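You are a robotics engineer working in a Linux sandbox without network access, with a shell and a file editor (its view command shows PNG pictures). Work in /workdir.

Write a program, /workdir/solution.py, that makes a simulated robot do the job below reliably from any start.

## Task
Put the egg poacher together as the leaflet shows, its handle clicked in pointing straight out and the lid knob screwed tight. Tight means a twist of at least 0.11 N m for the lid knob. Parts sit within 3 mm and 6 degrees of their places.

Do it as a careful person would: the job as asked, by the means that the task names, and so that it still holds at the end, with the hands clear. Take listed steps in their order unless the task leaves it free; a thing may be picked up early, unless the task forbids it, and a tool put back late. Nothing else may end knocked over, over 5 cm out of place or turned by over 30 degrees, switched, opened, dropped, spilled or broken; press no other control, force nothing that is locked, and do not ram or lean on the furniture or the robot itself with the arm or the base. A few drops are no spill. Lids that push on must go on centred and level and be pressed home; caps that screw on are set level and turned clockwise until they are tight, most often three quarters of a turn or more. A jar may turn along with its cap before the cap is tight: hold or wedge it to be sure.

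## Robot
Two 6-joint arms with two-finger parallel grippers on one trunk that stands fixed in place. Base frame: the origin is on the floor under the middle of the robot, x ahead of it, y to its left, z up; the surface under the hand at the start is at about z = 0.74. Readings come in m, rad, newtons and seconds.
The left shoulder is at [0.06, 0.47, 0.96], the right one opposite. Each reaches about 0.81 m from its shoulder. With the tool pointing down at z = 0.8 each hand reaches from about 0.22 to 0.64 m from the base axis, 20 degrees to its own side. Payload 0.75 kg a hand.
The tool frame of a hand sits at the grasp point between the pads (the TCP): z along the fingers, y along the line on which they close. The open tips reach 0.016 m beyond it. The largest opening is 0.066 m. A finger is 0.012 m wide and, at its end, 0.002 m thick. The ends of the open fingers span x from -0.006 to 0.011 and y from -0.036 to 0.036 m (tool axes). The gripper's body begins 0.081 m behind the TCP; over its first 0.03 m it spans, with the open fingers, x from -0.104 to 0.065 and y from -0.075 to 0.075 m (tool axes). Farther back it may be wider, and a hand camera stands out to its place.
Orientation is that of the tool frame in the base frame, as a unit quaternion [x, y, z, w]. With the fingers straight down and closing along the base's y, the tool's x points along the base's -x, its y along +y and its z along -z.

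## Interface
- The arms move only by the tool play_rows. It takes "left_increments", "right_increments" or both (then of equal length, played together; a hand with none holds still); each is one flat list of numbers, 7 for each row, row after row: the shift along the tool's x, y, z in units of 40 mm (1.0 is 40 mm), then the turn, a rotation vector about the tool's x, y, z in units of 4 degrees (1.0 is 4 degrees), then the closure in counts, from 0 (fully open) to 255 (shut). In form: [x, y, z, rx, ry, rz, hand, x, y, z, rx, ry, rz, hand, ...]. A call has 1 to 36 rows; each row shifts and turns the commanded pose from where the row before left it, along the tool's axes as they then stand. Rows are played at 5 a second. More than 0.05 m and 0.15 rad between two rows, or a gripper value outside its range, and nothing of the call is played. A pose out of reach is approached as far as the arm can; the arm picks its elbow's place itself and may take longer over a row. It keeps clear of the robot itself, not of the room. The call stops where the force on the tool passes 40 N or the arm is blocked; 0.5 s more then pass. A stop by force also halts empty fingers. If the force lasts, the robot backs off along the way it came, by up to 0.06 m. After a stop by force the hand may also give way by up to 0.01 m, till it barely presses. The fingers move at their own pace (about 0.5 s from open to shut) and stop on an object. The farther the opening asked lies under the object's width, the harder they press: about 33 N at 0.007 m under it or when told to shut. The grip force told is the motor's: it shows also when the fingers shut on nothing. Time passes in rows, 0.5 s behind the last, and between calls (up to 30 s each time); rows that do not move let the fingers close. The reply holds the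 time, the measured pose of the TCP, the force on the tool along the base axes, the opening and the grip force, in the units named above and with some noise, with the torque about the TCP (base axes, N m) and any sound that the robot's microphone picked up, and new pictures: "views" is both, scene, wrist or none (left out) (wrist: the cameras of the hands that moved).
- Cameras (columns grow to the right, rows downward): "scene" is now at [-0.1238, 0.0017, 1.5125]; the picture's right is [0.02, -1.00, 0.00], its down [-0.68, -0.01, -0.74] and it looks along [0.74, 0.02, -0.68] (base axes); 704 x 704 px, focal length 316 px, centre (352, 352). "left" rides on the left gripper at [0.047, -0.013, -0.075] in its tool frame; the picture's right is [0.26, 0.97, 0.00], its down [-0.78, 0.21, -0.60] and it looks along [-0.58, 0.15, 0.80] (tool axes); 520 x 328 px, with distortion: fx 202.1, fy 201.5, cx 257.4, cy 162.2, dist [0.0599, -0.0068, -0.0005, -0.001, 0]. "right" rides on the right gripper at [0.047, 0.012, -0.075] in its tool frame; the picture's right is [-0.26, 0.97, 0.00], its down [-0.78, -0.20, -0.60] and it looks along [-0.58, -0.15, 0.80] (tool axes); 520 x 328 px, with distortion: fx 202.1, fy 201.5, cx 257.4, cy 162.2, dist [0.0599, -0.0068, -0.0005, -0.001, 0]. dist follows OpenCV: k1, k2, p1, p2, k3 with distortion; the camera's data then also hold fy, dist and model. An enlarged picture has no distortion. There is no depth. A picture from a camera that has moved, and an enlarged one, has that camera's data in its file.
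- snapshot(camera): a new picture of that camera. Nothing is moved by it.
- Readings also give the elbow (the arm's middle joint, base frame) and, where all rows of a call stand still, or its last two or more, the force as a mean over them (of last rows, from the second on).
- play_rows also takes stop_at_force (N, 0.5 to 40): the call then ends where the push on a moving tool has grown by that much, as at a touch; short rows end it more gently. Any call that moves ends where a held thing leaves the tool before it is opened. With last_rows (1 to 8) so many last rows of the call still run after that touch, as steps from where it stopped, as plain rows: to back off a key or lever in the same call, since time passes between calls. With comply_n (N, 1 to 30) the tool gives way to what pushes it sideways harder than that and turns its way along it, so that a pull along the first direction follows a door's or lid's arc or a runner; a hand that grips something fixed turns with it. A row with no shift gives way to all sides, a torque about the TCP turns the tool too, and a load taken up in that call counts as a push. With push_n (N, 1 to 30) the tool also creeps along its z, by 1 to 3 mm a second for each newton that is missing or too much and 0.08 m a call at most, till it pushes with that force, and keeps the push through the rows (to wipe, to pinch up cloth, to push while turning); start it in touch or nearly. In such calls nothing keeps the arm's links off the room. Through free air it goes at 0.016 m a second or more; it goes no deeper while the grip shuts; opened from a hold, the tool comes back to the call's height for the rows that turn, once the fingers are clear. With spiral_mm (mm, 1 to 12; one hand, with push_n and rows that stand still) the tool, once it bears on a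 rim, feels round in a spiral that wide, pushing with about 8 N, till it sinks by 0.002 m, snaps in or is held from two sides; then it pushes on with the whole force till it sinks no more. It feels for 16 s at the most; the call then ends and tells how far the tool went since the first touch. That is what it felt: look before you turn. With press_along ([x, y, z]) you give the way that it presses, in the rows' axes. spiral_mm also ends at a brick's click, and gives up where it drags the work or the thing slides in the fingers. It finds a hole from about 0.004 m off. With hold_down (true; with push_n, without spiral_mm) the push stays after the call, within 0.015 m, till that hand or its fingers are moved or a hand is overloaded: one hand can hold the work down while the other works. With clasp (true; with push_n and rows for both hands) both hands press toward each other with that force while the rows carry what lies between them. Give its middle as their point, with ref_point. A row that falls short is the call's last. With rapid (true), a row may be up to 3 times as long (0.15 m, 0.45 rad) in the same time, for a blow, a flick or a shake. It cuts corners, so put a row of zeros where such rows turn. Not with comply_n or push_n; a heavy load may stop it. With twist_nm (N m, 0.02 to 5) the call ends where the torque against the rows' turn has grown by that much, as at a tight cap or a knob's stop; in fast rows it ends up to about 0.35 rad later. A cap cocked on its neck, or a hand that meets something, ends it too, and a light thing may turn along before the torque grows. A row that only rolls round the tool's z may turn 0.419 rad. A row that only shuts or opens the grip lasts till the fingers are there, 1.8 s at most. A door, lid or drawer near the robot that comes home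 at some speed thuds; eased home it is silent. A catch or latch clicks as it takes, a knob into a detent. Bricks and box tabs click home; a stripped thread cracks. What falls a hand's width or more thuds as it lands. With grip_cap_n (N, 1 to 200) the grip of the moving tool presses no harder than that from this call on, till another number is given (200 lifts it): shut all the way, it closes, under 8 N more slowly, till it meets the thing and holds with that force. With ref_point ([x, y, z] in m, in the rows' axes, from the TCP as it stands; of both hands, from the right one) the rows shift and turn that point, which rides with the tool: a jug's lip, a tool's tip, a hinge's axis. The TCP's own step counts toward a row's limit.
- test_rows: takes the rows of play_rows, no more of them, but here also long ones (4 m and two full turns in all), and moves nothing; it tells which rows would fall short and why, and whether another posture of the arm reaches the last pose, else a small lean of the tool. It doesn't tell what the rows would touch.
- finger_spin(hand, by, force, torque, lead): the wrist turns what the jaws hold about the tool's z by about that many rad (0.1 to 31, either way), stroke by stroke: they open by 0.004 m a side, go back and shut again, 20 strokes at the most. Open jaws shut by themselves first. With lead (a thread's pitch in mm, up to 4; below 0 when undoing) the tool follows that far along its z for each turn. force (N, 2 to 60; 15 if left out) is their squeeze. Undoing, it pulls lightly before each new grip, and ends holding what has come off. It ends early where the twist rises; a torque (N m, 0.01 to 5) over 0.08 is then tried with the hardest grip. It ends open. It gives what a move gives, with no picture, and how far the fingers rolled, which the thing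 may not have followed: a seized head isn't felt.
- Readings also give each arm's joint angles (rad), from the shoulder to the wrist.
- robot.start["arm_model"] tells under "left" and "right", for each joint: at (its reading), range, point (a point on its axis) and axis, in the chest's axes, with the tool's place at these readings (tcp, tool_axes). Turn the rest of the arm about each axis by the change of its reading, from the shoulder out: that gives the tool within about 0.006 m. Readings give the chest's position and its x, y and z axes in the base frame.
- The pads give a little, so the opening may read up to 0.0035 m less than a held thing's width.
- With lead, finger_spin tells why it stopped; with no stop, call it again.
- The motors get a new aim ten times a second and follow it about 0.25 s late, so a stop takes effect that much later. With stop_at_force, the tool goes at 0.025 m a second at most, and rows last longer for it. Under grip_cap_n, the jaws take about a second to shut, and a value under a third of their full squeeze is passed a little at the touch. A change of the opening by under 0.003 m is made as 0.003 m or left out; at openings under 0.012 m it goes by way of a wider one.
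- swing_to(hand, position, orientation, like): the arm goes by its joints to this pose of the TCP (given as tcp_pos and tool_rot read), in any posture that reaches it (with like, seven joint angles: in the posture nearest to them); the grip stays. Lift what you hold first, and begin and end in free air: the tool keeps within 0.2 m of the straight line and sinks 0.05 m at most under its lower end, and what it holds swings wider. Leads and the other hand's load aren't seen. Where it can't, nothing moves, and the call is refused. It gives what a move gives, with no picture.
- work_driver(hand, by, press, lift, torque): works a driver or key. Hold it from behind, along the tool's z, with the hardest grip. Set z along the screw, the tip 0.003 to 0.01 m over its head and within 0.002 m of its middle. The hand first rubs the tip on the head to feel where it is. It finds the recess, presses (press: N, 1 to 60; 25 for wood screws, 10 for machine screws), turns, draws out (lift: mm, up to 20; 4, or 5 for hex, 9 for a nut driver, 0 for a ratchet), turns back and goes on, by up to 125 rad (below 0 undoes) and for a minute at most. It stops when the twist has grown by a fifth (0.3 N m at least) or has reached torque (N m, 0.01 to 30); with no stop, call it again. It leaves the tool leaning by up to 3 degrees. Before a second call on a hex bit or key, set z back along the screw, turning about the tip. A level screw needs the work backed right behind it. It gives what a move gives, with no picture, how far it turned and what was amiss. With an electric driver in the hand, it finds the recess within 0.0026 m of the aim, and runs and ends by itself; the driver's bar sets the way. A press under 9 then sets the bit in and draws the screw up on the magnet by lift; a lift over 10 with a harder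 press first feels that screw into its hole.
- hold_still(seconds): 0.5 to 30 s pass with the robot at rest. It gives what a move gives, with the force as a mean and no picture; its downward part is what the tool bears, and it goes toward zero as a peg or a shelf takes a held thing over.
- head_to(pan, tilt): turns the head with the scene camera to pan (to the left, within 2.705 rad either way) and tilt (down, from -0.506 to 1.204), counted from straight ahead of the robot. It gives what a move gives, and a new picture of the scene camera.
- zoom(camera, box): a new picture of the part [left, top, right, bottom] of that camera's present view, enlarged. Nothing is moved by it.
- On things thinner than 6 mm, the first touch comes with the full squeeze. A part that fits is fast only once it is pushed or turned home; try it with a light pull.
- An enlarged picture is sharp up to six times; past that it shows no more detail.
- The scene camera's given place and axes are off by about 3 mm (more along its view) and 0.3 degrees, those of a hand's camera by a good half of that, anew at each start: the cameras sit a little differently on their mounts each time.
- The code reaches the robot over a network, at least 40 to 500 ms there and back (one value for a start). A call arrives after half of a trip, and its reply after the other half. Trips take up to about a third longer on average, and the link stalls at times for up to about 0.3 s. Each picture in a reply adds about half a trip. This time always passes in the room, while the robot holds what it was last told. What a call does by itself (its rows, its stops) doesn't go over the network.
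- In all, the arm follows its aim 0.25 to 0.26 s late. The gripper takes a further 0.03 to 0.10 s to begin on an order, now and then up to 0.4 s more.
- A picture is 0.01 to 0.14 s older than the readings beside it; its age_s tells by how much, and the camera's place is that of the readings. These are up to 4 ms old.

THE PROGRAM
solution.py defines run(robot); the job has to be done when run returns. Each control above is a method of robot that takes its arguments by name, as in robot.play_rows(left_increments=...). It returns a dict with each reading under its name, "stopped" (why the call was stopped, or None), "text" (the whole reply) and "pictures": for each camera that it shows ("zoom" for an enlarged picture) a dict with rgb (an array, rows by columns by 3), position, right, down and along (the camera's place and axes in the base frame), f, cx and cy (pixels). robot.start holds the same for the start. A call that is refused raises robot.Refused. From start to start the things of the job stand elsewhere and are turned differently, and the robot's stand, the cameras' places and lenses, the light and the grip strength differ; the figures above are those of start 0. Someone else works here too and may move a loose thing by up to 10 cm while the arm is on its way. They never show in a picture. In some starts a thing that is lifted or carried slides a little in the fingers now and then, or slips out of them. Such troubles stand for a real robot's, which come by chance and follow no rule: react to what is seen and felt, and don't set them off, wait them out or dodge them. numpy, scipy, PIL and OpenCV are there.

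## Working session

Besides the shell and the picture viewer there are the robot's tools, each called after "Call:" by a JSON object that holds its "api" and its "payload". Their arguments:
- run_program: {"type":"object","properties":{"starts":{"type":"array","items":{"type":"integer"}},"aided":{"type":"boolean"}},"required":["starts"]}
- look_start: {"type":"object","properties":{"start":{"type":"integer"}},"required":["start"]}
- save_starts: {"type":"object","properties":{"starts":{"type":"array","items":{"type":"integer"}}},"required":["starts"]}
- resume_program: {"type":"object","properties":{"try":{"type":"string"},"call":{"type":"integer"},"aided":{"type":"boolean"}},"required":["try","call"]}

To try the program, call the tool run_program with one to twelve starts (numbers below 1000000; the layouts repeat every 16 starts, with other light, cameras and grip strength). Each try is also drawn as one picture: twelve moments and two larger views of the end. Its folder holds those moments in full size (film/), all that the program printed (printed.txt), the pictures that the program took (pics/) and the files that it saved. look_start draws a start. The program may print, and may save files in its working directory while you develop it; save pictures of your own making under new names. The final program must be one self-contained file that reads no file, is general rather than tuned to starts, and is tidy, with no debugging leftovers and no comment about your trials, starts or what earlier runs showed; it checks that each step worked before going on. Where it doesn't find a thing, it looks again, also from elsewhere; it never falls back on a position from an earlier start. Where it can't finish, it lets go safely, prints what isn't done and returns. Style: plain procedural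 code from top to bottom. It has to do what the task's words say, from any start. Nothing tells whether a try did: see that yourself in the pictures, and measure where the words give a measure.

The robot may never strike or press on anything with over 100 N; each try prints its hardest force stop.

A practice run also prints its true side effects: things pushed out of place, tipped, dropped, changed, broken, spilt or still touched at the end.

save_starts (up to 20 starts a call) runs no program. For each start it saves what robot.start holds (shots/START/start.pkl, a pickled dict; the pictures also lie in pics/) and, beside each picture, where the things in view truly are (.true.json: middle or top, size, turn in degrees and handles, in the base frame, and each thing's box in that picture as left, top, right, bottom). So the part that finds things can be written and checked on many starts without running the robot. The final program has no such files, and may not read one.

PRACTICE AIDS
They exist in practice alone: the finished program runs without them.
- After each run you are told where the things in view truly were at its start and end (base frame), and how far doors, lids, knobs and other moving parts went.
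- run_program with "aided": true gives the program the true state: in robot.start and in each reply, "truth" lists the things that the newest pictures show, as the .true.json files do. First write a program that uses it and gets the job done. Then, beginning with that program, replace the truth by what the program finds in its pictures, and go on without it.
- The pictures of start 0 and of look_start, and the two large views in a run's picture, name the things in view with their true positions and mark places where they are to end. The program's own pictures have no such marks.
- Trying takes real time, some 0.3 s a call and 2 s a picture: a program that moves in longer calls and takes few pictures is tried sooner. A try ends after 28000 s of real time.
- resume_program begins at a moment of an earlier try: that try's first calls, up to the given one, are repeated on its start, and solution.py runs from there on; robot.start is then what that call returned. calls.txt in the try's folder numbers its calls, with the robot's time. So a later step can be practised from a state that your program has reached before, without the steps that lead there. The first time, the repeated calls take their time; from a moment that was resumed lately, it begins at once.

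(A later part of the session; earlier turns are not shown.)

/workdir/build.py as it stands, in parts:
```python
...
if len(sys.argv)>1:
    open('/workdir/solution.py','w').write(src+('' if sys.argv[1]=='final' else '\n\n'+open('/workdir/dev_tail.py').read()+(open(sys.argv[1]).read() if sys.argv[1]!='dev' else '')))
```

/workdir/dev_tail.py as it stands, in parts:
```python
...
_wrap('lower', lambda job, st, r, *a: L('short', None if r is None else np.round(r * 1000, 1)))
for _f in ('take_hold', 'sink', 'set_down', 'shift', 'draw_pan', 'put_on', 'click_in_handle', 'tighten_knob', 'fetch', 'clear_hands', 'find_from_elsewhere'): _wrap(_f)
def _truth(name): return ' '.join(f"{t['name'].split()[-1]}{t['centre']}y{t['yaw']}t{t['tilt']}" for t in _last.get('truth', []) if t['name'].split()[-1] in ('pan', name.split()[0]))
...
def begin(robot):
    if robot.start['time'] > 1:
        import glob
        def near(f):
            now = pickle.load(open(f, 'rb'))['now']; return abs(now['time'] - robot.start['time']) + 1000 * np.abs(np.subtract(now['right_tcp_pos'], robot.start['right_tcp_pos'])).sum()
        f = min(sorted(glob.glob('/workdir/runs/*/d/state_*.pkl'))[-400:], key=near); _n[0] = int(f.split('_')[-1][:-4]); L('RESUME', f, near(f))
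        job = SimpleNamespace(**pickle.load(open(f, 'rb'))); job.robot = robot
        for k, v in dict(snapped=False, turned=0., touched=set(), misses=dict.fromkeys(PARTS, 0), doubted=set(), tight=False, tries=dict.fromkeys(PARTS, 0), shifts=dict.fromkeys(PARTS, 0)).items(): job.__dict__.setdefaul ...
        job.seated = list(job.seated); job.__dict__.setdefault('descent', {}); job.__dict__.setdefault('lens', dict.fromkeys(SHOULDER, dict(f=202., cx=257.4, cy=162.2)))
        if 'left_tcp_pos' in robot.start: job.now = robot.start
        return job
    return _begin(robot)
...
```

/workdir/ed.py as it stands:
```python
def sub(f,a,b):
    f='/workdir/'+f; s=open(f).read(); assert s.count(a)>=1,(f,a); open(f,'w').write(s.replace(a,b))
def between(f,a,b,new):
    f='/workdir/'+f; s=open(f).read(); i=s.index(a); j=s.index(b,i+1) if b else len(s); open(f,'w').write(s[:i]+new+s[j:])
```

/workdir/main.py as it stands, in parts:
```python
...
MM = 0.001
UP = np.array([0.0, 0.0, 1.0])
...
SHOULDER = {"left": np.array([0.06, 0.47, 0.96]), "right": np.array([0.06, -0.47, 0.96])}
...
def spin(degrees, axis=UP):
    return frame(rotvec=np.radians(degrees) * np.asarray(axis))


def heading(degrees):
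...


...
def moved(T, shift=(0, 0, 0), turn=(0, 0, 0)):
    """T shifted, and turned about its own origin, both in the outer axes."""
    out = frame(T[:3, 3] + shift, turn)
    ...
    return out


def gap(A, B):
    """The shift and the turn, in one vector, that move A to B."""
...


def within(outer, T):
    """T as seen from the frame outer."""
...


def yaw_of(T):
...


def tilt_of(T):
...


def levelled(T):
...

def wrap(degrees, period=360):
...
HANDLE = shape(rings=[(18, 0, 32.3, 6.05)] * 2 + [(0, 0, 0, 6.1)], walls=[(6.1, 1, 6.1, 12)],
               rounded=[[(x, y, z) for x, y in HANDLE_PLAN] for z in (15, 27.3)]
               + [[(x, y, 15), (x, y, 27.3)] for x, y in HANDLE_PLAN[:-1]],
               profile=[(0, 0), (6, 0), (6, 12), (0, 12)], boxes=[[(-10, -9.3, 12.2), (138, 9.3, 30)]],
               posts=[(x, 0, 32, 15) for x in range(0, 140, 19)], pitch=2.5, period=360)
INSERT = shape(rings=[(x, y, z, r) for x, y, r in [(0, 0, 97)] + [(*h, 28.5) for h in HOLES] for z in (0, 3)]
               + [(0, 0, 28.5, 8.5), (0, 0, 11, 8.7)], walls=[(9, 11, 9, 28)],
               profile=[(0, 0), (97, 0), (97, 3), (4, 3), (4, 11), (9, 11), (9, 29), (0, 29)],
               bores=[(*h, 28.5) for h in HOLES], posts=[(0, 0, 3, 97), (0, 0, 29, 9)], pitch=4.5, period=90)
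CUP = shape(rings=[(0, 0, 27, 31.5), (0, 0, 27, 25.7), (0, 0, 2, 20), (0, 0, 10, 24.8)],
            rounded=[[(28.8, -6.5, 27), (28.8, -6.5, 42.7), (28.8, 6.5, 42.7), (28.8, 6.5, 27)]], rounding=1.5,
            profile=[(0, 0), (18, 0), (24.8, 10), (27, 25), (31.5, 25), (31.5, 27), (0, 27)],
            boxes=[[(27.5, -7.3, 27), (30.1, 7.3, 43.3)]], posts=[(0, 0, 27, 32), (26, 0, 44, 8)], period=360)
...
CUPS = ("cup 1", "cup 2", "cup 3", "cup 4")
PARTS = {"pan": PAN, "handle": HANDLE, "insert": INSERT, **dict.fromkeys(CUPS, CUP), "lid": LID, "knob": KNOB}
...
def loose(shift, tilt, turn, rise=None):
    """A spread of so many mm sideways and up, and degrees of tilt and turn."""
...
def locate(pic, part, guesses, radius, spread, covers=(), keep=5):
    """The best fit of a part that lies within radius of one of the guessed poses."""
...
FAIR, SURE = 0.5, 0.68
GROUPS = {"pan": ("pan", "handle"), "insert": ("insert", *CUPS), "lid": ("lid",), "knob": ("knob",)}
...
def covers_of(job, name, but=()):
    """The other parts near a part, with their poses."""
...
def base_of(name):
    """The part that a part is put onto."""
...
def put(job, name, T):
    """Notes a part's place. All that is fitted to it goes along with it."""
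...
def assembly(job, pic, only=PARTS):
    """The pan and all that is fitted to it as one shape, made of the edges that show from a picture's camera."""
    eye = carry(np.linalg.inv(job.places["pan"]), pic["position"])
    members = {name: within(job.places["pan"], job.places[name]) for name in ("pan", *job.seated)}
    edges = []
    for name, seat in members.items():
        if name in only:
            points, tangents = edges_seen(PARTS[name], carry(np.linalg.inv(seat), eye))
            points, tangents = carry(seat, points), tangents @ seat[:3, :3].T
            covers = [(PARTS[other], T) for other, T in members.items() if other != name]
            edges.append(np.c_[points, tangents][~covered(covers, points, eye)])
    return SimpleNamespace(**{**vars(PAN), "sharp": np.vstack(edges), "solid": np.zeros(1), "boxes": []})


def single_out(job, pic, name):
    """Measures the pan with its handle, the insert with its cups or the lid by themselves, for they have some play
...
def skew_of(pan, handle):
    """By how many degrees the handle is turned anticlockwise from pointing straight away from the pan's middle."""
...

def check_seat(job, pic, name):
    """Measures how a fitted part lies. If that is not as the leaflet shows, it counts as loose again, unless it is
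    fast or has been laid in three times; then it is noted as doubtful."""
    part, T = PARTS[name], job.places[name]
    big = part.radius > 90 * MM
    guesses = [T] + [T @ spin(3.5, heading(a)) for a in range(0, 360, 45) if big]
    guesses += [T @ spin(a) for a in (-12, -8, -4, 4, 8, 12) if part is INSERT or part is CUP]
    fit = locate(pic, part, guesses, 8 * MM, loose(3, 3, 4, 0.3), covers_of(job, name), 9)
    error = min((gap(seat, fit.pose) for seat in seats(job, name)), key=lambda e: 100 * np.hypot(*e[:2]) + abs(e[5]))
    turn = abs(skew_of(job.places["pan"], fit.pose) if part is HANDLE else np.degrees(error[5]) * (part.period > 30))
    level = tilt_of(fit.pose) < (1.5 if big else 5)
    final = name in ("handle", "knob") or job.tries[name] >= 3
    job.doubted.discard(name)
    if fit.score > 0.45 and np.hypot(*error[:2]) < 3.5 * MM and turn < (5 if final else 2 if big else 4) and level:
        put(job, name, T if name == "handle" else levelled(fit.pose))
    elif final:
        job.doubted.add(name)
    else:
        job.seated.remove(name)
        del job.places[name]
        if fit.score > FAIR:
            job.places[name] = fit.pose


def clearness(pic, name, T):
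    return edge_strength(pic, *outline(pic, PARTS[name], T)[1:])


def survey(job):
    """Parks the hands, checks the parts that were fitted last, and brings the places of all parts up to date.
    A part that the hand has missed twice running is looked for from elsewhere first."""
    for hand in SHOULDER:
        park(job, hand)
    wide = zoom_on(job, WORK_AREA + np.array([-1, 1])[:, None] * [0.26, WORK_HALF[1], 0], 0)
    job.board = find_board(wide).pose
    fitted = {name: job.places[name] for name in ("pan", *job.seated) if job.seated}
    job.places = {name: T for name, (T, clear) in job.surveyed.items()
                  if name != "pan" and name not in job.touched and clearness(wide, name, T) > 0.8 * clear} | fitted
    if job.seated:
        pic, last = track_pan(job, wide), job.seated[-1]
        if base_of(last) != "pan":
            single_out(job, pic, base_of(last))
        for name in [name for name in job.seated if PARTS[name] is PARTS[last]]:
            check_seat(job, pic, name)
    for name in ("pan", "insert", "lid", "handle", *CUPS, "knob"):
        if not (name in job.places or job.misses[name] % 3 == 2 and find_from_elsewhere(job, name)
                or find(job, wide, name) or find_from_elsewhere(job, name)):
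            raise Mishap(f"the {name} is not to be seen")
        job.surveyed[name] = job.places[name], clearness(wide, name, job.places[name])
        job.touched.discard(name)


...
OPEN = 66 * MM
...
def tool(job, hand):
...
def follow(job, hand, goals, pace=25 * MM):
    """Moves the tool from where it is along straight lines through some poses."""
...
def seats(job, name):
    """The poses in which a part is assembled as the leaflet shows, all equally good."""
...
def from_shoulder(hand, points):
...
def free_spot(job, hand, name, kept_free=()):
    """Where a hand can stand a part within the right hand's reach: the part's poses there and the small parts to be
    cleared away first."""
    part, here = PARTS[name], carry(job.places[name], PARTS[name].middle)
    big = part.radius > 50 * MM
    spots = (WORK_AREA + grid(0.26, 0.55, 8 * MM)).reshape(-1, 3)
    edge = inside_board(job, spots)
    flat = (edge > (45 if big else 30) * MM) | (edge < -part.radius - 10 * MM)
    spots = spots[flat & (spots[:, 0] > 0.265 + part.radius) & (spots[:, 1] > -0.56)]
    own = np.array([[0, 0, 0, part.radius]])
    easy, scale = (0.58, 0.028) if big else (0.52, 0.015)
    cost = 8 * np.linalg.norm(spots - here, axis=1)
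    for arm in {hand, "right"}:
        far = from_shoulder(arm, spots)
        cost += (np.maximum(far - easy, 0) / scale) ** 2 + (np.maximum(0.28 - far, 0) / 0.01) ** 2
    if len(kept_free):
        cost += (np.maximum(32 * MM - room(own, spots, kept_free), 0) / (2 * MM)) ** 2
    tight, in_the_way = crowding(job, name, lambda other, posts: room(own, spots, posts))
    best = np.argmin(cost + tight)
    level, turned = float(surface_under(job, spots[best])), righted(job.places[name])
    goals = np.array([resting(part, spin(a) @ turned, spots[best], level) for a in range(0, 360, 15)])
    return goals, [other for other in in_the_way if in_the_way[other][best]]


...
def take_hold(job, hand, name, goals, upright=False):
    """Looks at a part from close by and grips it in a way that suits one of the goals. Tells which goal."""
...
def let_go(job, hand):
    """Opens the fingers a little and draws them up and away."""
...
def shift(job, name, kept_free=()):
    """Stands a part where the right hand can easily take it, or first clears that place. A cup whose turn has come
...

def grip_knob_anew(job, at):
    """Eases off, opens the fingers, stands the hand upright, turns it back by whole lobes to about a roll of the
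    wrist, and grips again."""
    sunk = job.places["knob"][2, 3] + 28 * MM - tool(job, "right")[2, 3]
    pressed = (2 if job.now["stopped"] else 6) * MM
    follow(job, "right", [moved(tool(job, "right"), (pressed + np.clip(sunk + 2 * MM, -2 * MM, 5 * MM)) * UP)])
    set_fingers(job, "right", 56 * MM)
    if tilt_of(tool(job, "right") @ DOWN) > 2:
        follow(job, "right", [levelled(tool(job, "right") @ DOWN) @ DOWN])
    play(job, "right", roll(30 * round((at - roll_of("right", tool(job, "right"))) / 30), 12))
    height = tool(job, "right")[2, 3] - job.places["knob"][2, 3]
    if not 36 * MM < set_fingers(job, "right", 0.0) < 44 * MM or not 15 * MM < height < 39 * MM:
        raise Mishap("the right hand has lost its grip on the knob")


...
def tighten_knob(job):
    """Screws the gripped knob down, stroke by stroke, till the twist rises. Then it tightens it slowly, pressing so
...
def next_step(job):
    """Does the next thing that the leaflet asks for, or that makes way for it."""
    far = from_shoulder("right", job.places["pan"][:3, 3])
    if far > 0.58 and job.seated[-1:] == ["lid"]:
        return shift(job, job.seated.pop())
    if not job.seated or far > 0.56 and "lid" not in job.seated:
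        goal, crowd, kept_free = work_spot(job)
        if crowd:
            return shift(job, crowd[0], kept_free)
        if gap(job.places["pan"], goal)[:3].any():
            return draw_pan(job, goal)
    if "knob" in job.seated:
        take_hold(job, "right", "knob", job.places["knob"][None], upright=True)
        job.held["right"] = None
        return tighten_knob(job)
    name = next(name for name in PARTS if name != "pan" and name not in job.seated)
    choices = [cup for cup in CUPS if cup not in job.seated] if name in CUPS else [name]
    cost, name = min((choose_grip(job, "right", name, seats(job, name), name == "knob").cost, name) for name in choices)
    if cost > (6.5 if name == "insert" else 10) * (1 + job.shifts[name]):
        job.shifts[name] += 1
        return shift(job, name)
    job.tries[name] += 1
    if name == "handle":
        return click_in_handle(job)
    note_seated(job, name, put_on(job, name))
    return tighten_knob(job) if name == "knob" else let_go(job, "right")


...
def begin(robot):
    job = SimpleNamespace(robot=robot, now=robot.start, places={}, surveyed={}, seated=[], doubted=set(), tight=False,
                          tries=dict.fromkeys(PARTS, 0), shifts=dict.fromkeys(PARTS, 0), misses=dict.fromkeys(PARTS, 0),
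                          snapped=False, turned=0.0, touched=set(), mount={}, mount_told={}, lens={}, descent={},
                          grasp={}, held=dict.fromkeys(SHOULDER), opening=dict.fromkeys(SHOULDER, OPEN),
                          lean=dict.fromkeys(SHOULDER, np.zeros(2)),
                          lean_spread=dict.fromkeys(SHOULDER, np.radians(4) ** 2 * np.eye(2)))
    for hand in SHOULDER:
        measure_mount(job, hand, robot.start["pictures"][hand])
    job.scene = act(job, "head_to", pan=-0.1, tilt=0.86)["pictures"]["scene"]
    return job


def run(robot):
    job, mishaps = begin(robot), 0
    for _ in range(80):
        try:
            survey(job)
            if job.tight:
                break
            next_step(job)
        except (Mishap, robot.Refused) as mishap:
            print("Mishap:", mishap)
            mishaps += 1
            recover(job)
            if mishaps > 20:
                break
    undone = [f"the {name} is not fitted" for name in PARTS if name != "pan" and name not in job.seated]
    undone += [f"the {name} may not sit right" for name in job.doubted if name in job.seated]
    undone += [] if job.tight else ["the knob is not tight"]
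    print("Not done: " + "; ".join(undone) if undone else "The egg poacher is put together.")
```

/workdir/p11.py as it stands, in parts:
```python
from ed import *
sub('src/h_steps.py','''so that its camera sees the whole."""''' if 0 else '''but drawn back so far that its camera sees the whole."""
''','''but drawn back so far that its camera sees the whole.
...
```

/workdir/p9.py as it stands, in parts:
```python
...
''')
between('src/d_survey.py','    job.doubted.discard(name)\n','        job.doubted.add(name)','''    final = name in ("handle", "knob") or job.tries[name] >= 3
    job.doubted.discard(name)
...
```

View /workdir/m.png

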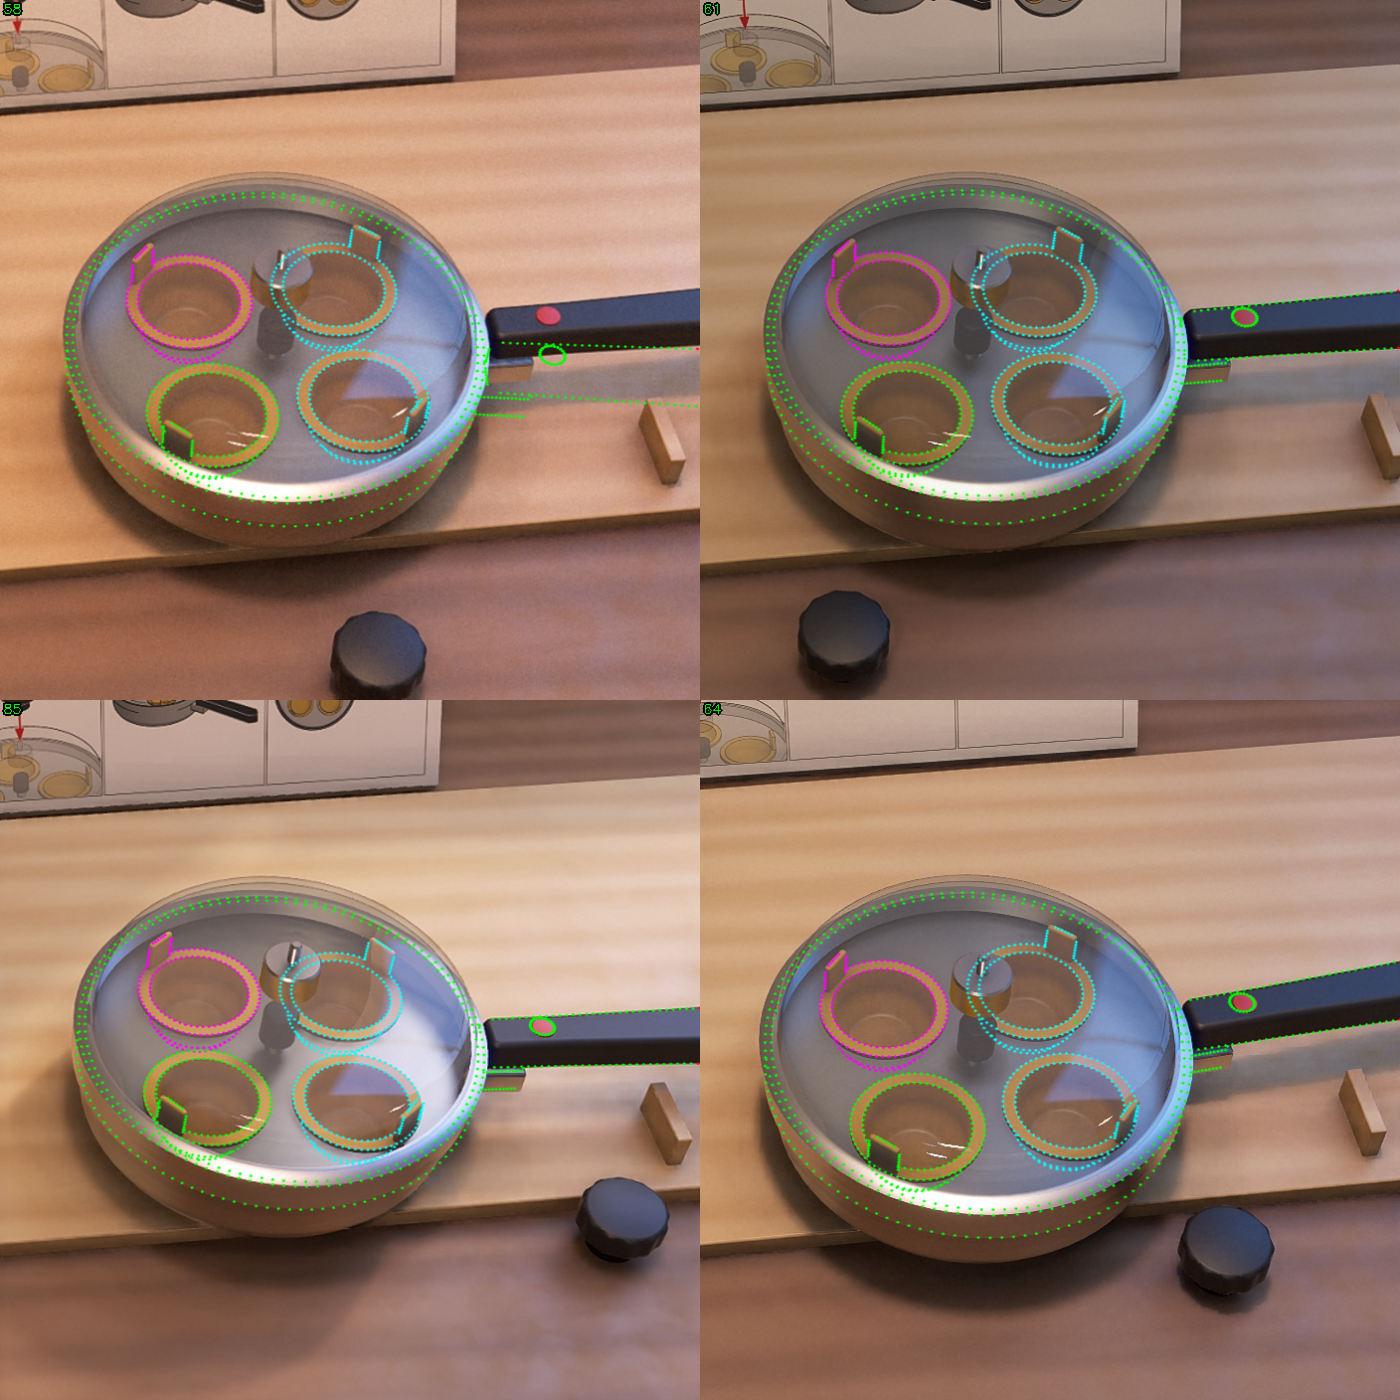

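```bash
cd /workdir && cp -r src src_v3 && cat > p12.py <<'E'
from ed import *
f='src/d_survey.py'
sub(f,'''    """The pan and all that is fitted to it as one shape, made of the edges that show from a picture's camera."""
''','''    """The pan and all that is fitted to it as one shape, made of the edges that show from a picture's camera.
    The insert and the cups show through the lid's glass."""
''')
sub(f,'''            covers = [(PARTS[other], T) for other, T in members.items() if other != name]
''','''            clear = (name, "lid") if name in GROUPS["insert"] else (name,)
            covers = [(PARTS[other], T) for other, T in members.items() if other not in clear]
''')
between(f,'def check_seat','def clearness','''def check_seat(job, pic, name):
    """Measures how a fitted part lies. If that is not as the leaflet shows, it counts as loose again, unless it is
    fast or has been laid in three times; then it is noted as doubtful. The insert's turn is put right in place."""
    part, T = PARTS[name], job.places[name]
    big = part.radius > 90 * MM
    tilted = [T] + [T @ spin(3.5, heading(a)) for a in range(0, 360, 45) if big]
    turned = [T] + [T @ spin(a) for a in (-12, -8, -4, 4, 8, 12) if part is INSERT or part is CUP]
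    fit, other = (locate(pic, part, guesses, 8 * MM, loose(3, 3, 4, 0.3), covers_of(job, name, ["lid"]), 9)
                  for guesses in (tilted, turned))
    fit = other if other.score > fit.score + 0.015 else fit
    error = min((gap(seat, fit.pose) for seat in seats(job, name)), key=lambda e: 100 * np.hypot(*e[:2]) + abs(e[5]))
    turn = abs(skew_of(job.places["pan"], fit.pose) if part is HANDLE else np.degrees(error[5]) * (part is CUP))
    final = name in ("handle", "knob") or job.tries[name] >= 3
    square = turn < (5 if final or "lid" in job.seated else 4) and tilt_of(fit.pose) < (1.5 if big else 5)
    job.doubted.discard(name)
    if fit.score > 0.45 and np.hypot(*error[:2]) < 3.5 * MM and square:
        put(job, name, T if name == "handle" else levelled(fit.pose))
    elif final:
        job.doubted.add(name)
    else:
        job.seated.remove(name)
        del job.places[name]
        if fit.score > FAIR:
            job.places[name] = fit.pose


''')
sub(f,'''        if base_of(last) != "pan":
            single_out(job, pic, base_of(last))
        for name in [name for name in job.seated if PARTS[name] is PARTS[last]]:
''','''        for name in [name for name in job.seated[:-1] if name in ("insert", "lid")]:
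            single_out(job, pic, name)
        for name in [name for name in job.seated if name == last or name in CUPS and last != "knob"]:
''')
sub(f,'checks the parts that were fitted last,','checks the cups and what was fitted last,')
f='src/h_steps.py'
sub(f,'def grip_knob_anew','''def turn_to_square(job):
    """By how many degrees the fitted insert has to be turned for its holes to stand square to the handle."""
    return wrap(4 * yaw_of(within(job.places["insert"], job.places["pan"]))) / 4


def square_insert(job):
    """Takes the fitted insert by its post and turns it, with the cups that it bears, square to the handle."""
    turn = turn_to_square(job)
    job.squarings += 1
    take_hold(job, "right", "insert", job.places["insert"][None])
    job.held["right"] = None
    goal = moved(tool(job, "right"), turn=np.radians(turn) * UP)
    for _ in range(8):
        left = gap(tool(job, "right"), goal)[5]
        if np.degrees(left) * np.sign(turn) > 0.5:
            follow(job, "right", [moved(tool(job, "right"), turn=left * UP)])
    put(job, "insert", job.places["insert"] @ spin(turn_to_square(job)))
    let_go(job, "right")


def grip_knob_anew''')
between(f,'    far = from_shoulder','        goal, crowd','''    far = from_shoulder("right", job.places["pan"][:3, 3]) > (0.58 if "lid" in job.seated else 0.56)
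    lidded = np.linalg.norm(gap(job.places["pan"], job.places["lid"])[:2]) < 0.1
    askew = "insert" in job.seated and job.squarings < 4 and abs(turn_to_square(job)) > (3 if lidded else 2)
    if lidded and "knob" not in job.seated and (far or askew or not all(cup in job.seated for cup in CUPS)):
        job.seated = [name for name in job.seated if name != "lid"]
        return shift(job, "lid")
    if not job.seated or far and not lidded:
''')
sub(f,'''        return tighten_knob(job)
    name = next''','''        return tighten_knob(job)
    if askew:
        return square_insert(job)
    name = next''')
between(f,'                          snapped=False','                          lean=dict','''                          snapped=False, turned=0.0, squarings=0, touched=set(), mount={}, mount_told={}, lens={},
                          descent={}, grasp={}, held=dict.fromkeys(SHOULDER), opening=dict.fromkeys(SHOULDER, OPEN),
''')
sub(f,'''    undone = [f"the {name} is not fitted"''','''    if "insert" in job.seated and abs(turn_to_square(job)) > 5:
        job.doubted.add("insert")
    undone = [f"the {name} is not fitted"''')
sub('dev_tail.py','dict(snapped=False,','dict(squarings=0, snapped=False,')
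sub('dev_tail.py',"'fetch', 'clear_hands'","'fetch', 'square_insert', 'clear_hands'")
E
python3 p12.py && python3 build.py && awk 'length>120' main.py; python3 unused.py; grep -n "def wrap" -A3 src/a_poses.py; sed -n 1,42p src/f_plans.py; sed -n 76,112p src/f_plans.py
```

```text
75:def wrap(degrees, period=360):
76-    return (degrees + period / 2) % period - period / 2


# ---------------------------------------------------------------- choosing grips and places

HANDLE_SEAT = frame(np.array([117.3, 0, 22.6]) * MM)
FROM_BELOW = (-150, -135, -120, 120, 135, 150)
GRIPPER = np.array([(x, y, z) for z, xs, ys in [(16, (-2, 10), (0, 2)), (6, (-4, 12), (0, 6)), (-4, (-5, 13), (0, 10)),
                                                (-14, (-7, 4, 15), (0, 14)), (-28, (-12, 3, 18), (0, 20)),
                                                (-42, (-17, 2, 21), (0, 26)), (-81, (-104, -50, 10, 65), (-10, 42))]
                    for x in xs for y in ys]) * MM


def grips(name):
    """The ways to take a part: the tool's poses in the part's frame, the part's width there and each way's cost."""
    part, tilts = PARTS[name], range(-10, 46, 5)
    if part is PAN:
        ways = [(100 * heading(a) + 53 * UP, a + turn, tilt, 3, 0)
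                for a in range(30, 331, 10) for turn in (90, -90) for tilt in range(0, 31, 10)]
    elif part is HANDLE:
        ways = [((2, 0, 24), 180, tilt, 22.5, 0) for tilt in range(-30, 31, 10)]
    elif part is CUP:
        ways = [(TAB, a, tilt, 3.2 if a % 180 else 16, 0 if a % 180 else 3)
                for a in (0, 90, 180, 270) for tilt in range(-30, 31, 5)]
        ways += [(28 * heading(a) + 25 * UP, a + turn, tilt, 6.5, 12)
                 for a in range(60, 301, 30) for turn in (90, -90) for tilt in (-15, 0, 15)]
        ways += [(13 * UP, a, tilt, 50.5, 0) for a in range(0, 360, 15) for tilt in FROM_BELOW]
    elif part is KNOB:
        ways = [(16 * UP - 4 * heading(a) * (abs(tilt) < 40), a, tilt, 41, 0)
                for a in range(15, 360, 30) for tilt in (*range(-60, 61, 15), *FROM_BELOW)]
    else:
        height, width = (20, 18) if part is INSERT else (48, 28)
        ways = [((0, 0, height), a, tilt, width, 0) for a in range(0, 360, 15) for tilt in tilts]
    poses = [frame(np.array(point) * MM) @ spin(turn) @ spin(-tilt, [0, 1, 0]) @ DOWN @ frame(-PADS)
             for point, turn, tilt, _, _ in ways]
    return np.array(poses), np.array([way[3] for way in ways]) * MM, np.array([way[4] for way in ways])


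def strain(job, hand, poses, openings, posts):
    """How awkward each pose of the tool is: too far, too near, leaning, twisted or close to things."""
    arm = arm_of(hand, poses) + 35 * MM * UP
    far = np.linalg.norm(arm, axis=-1) + 0.2 * job.lean[hand][0]
    cost = (np.maximum(far - 0.575, 0) / (7 * MM)) ** 2 + (np.maximum(0.2 - np.hypot(*arm.T[:2]).T, 0) / 0.01) ** 2


def choose_grip(job, hand, name, goals, upright=False, here=None):
    """The easiest way for a hand to take a part, from its place or from here, to one of the goals: its cost, the
    tool's pose in the part's frame, the part's width in the fingers and the goal. Upright asks for the tool to be
    along the part's axis. The pan is best drawn by that side of its rim which goes ahead."""
    poses, widths, costs = grips(name)
    here, openings = job.places[name] if here is None else here, widths + 14 * MM
    costs = costs + strain(job, hand, here @ poses, openings, obstacles(job, name, here))
    costs = costs + upright * 100 * (180 - tilt_of(poses))
    if name == "pan":
        costs = costs - 4 * unit(poses[:, :2, 3]) @ unit(within(here, goals[0])[:2, 3])
    best = np.argsort(costs)[:40]
    ends = strain(job, hand, goals[:, None] @ poses[best], openings[best], obstacles(job, name, goals[0]))
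    turning = (wrap(yaw_of(goals) - yaw_of(here)) / 120) ** 2
    total = costs[best] + ends + turning[:, None]
    goal, way = np.unravel_index(total.argmin(), total.shape)
    return SimpleNamespace(cost=total.min(), pose=poses[best[way]], width=widths[best[way]], goal=goals[goal])


def room(own, shifts, posts):
    """The least distance in plan between some posts, moved by each of the shifts, and other posts."""
    apart = own[:, None, :2] + shifts[:, None, None, :2] - posts[:, :2]
    return (np.linalg.norm(apart, axis=-1) - own[:, None, 3] - posts[:, 3]).min((1, 2))


def from_shoulder(hand, points):
    return np.linalg.norm((points - SHOULDER[hand])[..., :2], axis=-1)


def crowding(job, name, room_to):
    """What the things round about add to the cost of some choices, and for each part whether it is to be cleared
    away for them. room_to gives each choice's distance to the posts of a thing."""
    cost, in_the_way = 1000 * (room_to("board", posts_at(BOARD, job.board)) < 8 * MM), {}
    for other, T in job.places.items():
        if other != name and not (name == "pan" and other in job.seated):
            small = PARTS[other].radius < 50 * MM and other not in job.seated
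```

```bash
cd /workdir && ls && cmp solution.py final_v3.py && echo same && wc -l solution.py && cat p12.py | head -200
```

```text
__pycache__
build.py
cl.sh
corr.pkl
dev_tail.py
dv.py
e031.txt
e032.txt
e035.txt
e039.txt
ed.py
final_v1.py
final_v2.py
final_v3.py
fl.sh
g1.py
g2.py
g3.py
g4.py
g5.py
g6.py
g7.py
g8.py
g9.py
geo.py
glass.pkl
hs.py
iy.py
judge.py
k1.py
k2.py
kin.py
kn.py
lg.sh
lib.py
loads.pkl
m.png
main.py
mont.py
op.py
ov.py
p1.py
p10.py
p11.py
p12.py
p2.py
p3.py
p4.py
p5.py
p6.py
p7.py
p8.py
p9.py
pics
rs.py
runs
seq.py
shots
solution.py
sp.py
src
src_v2
src_v3
st.py
start0
t1.py
t10.py
t11.py
t12.py
t13.py
t14.py
t15.py
t16.py
t17.py
t18.py
t19.py
t2.py
t20.py
t21.py
t22.py
t23.py
t24.py
t25.py
t26.py
t27.py
t28.py
t29.py
t3.py
t30.py
t31.py
t32.py
t33.py
t34.py
t35.py
t36.py
t37.py
t38.py
t4.py
t5.py
t6.py
t7.py
t8.py
t9.py
tr.py
unused.py
vis.py
vision.py
x1.py
x10.py
x2.py
x3.py
x4.py
x5.py
x6.py
x7.py
x8.py
x9.py
y1.py
y2.py
y3.py
same
1560 solution.py
from ed import *
f='src/d_survey.py'
sub(f,'''    """The pan and all that is fitted to it as one shape, made of the edges that show from a picture's camera."""
''','''    """The pan and all that is fitted to it as one shape, made of the edges that show from a picture's camera.
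    The insert and the cups show through the lid's glass."""
''')
sub(f,'''            covers = [(PARTS[other], T) for other, T in members.items() if other != name]
''','''            clear = (name, "lid") if name in GROUPS["insert"] else (name,)
            covers = [(PARTS[other], T) for other, T in members.items() if other not in clear]
''')
between(f,'def check_seat','def clearness','''def check_seat(job, pic, name):
    """Measures how a fitted part lies. If that is not as the leaflet shows, it counts as loose again, unless it is
    fast or has been laid in three times; then it is noted as doubtful. The insert's turn is put right in place."""
    part, T = PARTS[name], job.places[name]
    big = part.radius > 90 * MM
    tilted = [T] + [T @ spin(3.5, heading(a)) for a in range(0, 360, 45) if big]
    turned = [T] + [T @ spin(a) for a in (-12, -8, -4, 4, 8, 12) if part is INSERT or part is CUP]
    fit, other = (locate(pic, part, guesses, 8 * MM, loose(3, 3, 4, 0.3), covers_of(job, name, ["lid"]), 9)
                  for guesses in (tilted, turned))
    fit = other if other.score > fit.score + 0.015 else fit
    error = min((gap(seat, fit.pose) for seat in seats(job, name)), key=lambda e: 100 * np.hypot(*e[:2]) + abs(e[5]))
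    turn = abs(skew_of(job.places["pan"], fit.pose) if part is HANDLE else np.degrees(error[5]) * (part is CUP))
    final = name in ("handle", "knob") or job.tries[name] >= 3
    square = turn < (5 if final or "lid" in job.seated else 4) and tilt_of(fit.pose) < (1.5 if big else 5)
    job.doubted.discard(name)
    if fit.score > 0.45 and np.hypot(*error[:2]) < 3.5 * MM and square:
        put(job, name, T if name == "handle" else levelled(fit.pose))
    elif final:
        job.doubted.add(name)
    else:
        job.seated.remove(name)
        del job.places[name]
        if fit.score > FAIR:
            job.places[name] = fit.pose


''')
sub(f,'''        if base_of(last) != "pan":
            single_out(job, pic, base_of(last))
        for name in [name for name in job.seated if PARTS[name] is PARTS[last]]:
''','''        for name in [name for name in job.seated[:-1] if name in ("insert", "lid")]:
            single_out(job, pic, name)
        for name in [name for name in job.seated if name == last or name in CUPS and last != "knob"]:
''')
sub(f,'checks the parts that were fitted last,','checks the cups and what was fitted last,')
f='src/h_steps.py'
sub(f,'def grip_knob_anew','''def turn_to_square(job):
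    """By how many degrees the fitted insert has to be turned for its holes to stand square to the handle."""
    return wrap(4 * yaw_of(within(job.places["insert"], job.places["pan"]))) / 4


def square_insert(job):
    """Takes the fitted insert by its post and turns it, with the cups that it bears, square to the handle."""
    turn = turn_to_square(job)
    job.squarings += 1
    take_hold(job, "right", "insert", job.places["insert"][None])
    job.held["right"] = None
    goal = moved(tool(job, "right"), turn=np.radians(turn) * UP)
    for _ in range(8):
        left = gap(tool(job, "right"), goal)[5]
        if np.degrees(left) * np.sign(turn) > 0.5:
            follow(job, "right", [moved(tool(job, "right"), turn=left * UP)])
    put(job, "insert", job.places["insert"] @ spin(turn_to_square(job)))
    let_go(job, "right")


def grip_knob_anew''')
between(f,'    far = from_shoulder','        goal, crowd','''    far = from_shoulder("right", job.places["pan"][:3, 3]) > (0.58 if "lid" in job.seated else 0.56)
    lidded = np.linalg.norm(gap(job.places["pan"], job.places["lid"])[:2]) < 0.1
    askew = "insert" in job.seated and job.squarings < 4 and abs(turn_to_square(job)) > (3 if lidded else 2)
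    if lidded and "knob" not in job.seated and (far or askew or not all(cup in job.seated for cup in CUPS)):
        job.seated = [name for name in job.seated if name != "lid"]
        return shift(job, "lid")
    if not job.seated or far and not lidded:
''')
sub(f,'''        return tighten_knob(job)
    name = next''','''        return tighten_knob(job)
    if askew:
        return square_insert(job)
    name = next''')
between(f,'                          snapped=False','                          lean=dict','''                          snapped=False, turned=0.0, squarings=0, touched=set(), mount={}, mount_told={}, lens={},
                          descent={}, grasp={}, held=dict.fromkeys(SHOULDER), opening=dict.fromkeys(SHOULDER, OPEN),
''')
sub(f,'''    undone = [f"the {name} is not fitted"''','''    if "insert" in job.seated and abs(turn_to_square(job)) > 5:
        job.doubted.add("insert")
    undone = [f"the {name} is not fitted"''')
sub('dev_tail.py','dict(snapped=False,','dict(squarings=0, snapped=False,')
sub('dev_tail.py',"'fetch', 'clear_hands'","'fetch', 'square_insert', 'clear_hands'")
```

```bash
cd /workdir && ls src runs | head -150
```

```text
runs:
002_start0
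003_start0
004_start0
005_start0
006_start0
007_start0
007_start10
007_start11
007_start2
007_start4
007_start5
007_start6
007_start9
008_start0
008_start5
009_start0
010_start0
011_start0
012_start0
013_start0
014_start0
015_start0
016_start0
017_start0
018_start0
019_start0
020_start0
021_start0
022_start1
022_start2
022_start3
022_start4
023_start5
023_start6
024_start1
024_start10
024_start4
024_start5
024_start6
024_start7
024_start8
024_start9
025_start0
025_start11
025_start12
025_start13
025_start14
025_start15
025_start2
025_start3
025_start7
025_start9
026_start16
026_start17
026_start18
026_start19
026_start20
026_start21
026_start22
026_start23
026_start24
026_start25
026_start26
026_start27
027_start28
027_start29
027_start30
027_start31
027_start36
027_start37
027_start38
027_start39
027_start40
027_start41
027_start42
027_start43
028_start39
029_start39
030_start10
030_start12
030_start14
030_start19
030_start3
030_start4
030_start5
030_start9
031_start44
031_start45
031_start46
031_start47
031_start48
031_start49
031_start50
031_start51
031_start52
031_start53
031_start54
031_start55
032_start56
032_start57
032_start58
032_start59
032_start60
032_start61
032_start62
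032_start63
032_start64
032_start65
032_start66
032_start67
033_start49
033_start60
034_start49
034_start54
034_start55
034_start57
034_start58
034_start60
035_start68
035_start69
035_start70
035_start71
035_start72
035_start73
035_start74
035_start75
035_start76
035_start77
035_start78
035_start79
036_start71
038_start43
039_start80
039_start81
039_start82
039_start83
039_start84
039_start85
039_start86
039_start87
039_start88
039_start89
039_start90
039_start91
041_start85
042_start85
043_start85
044_start85
```

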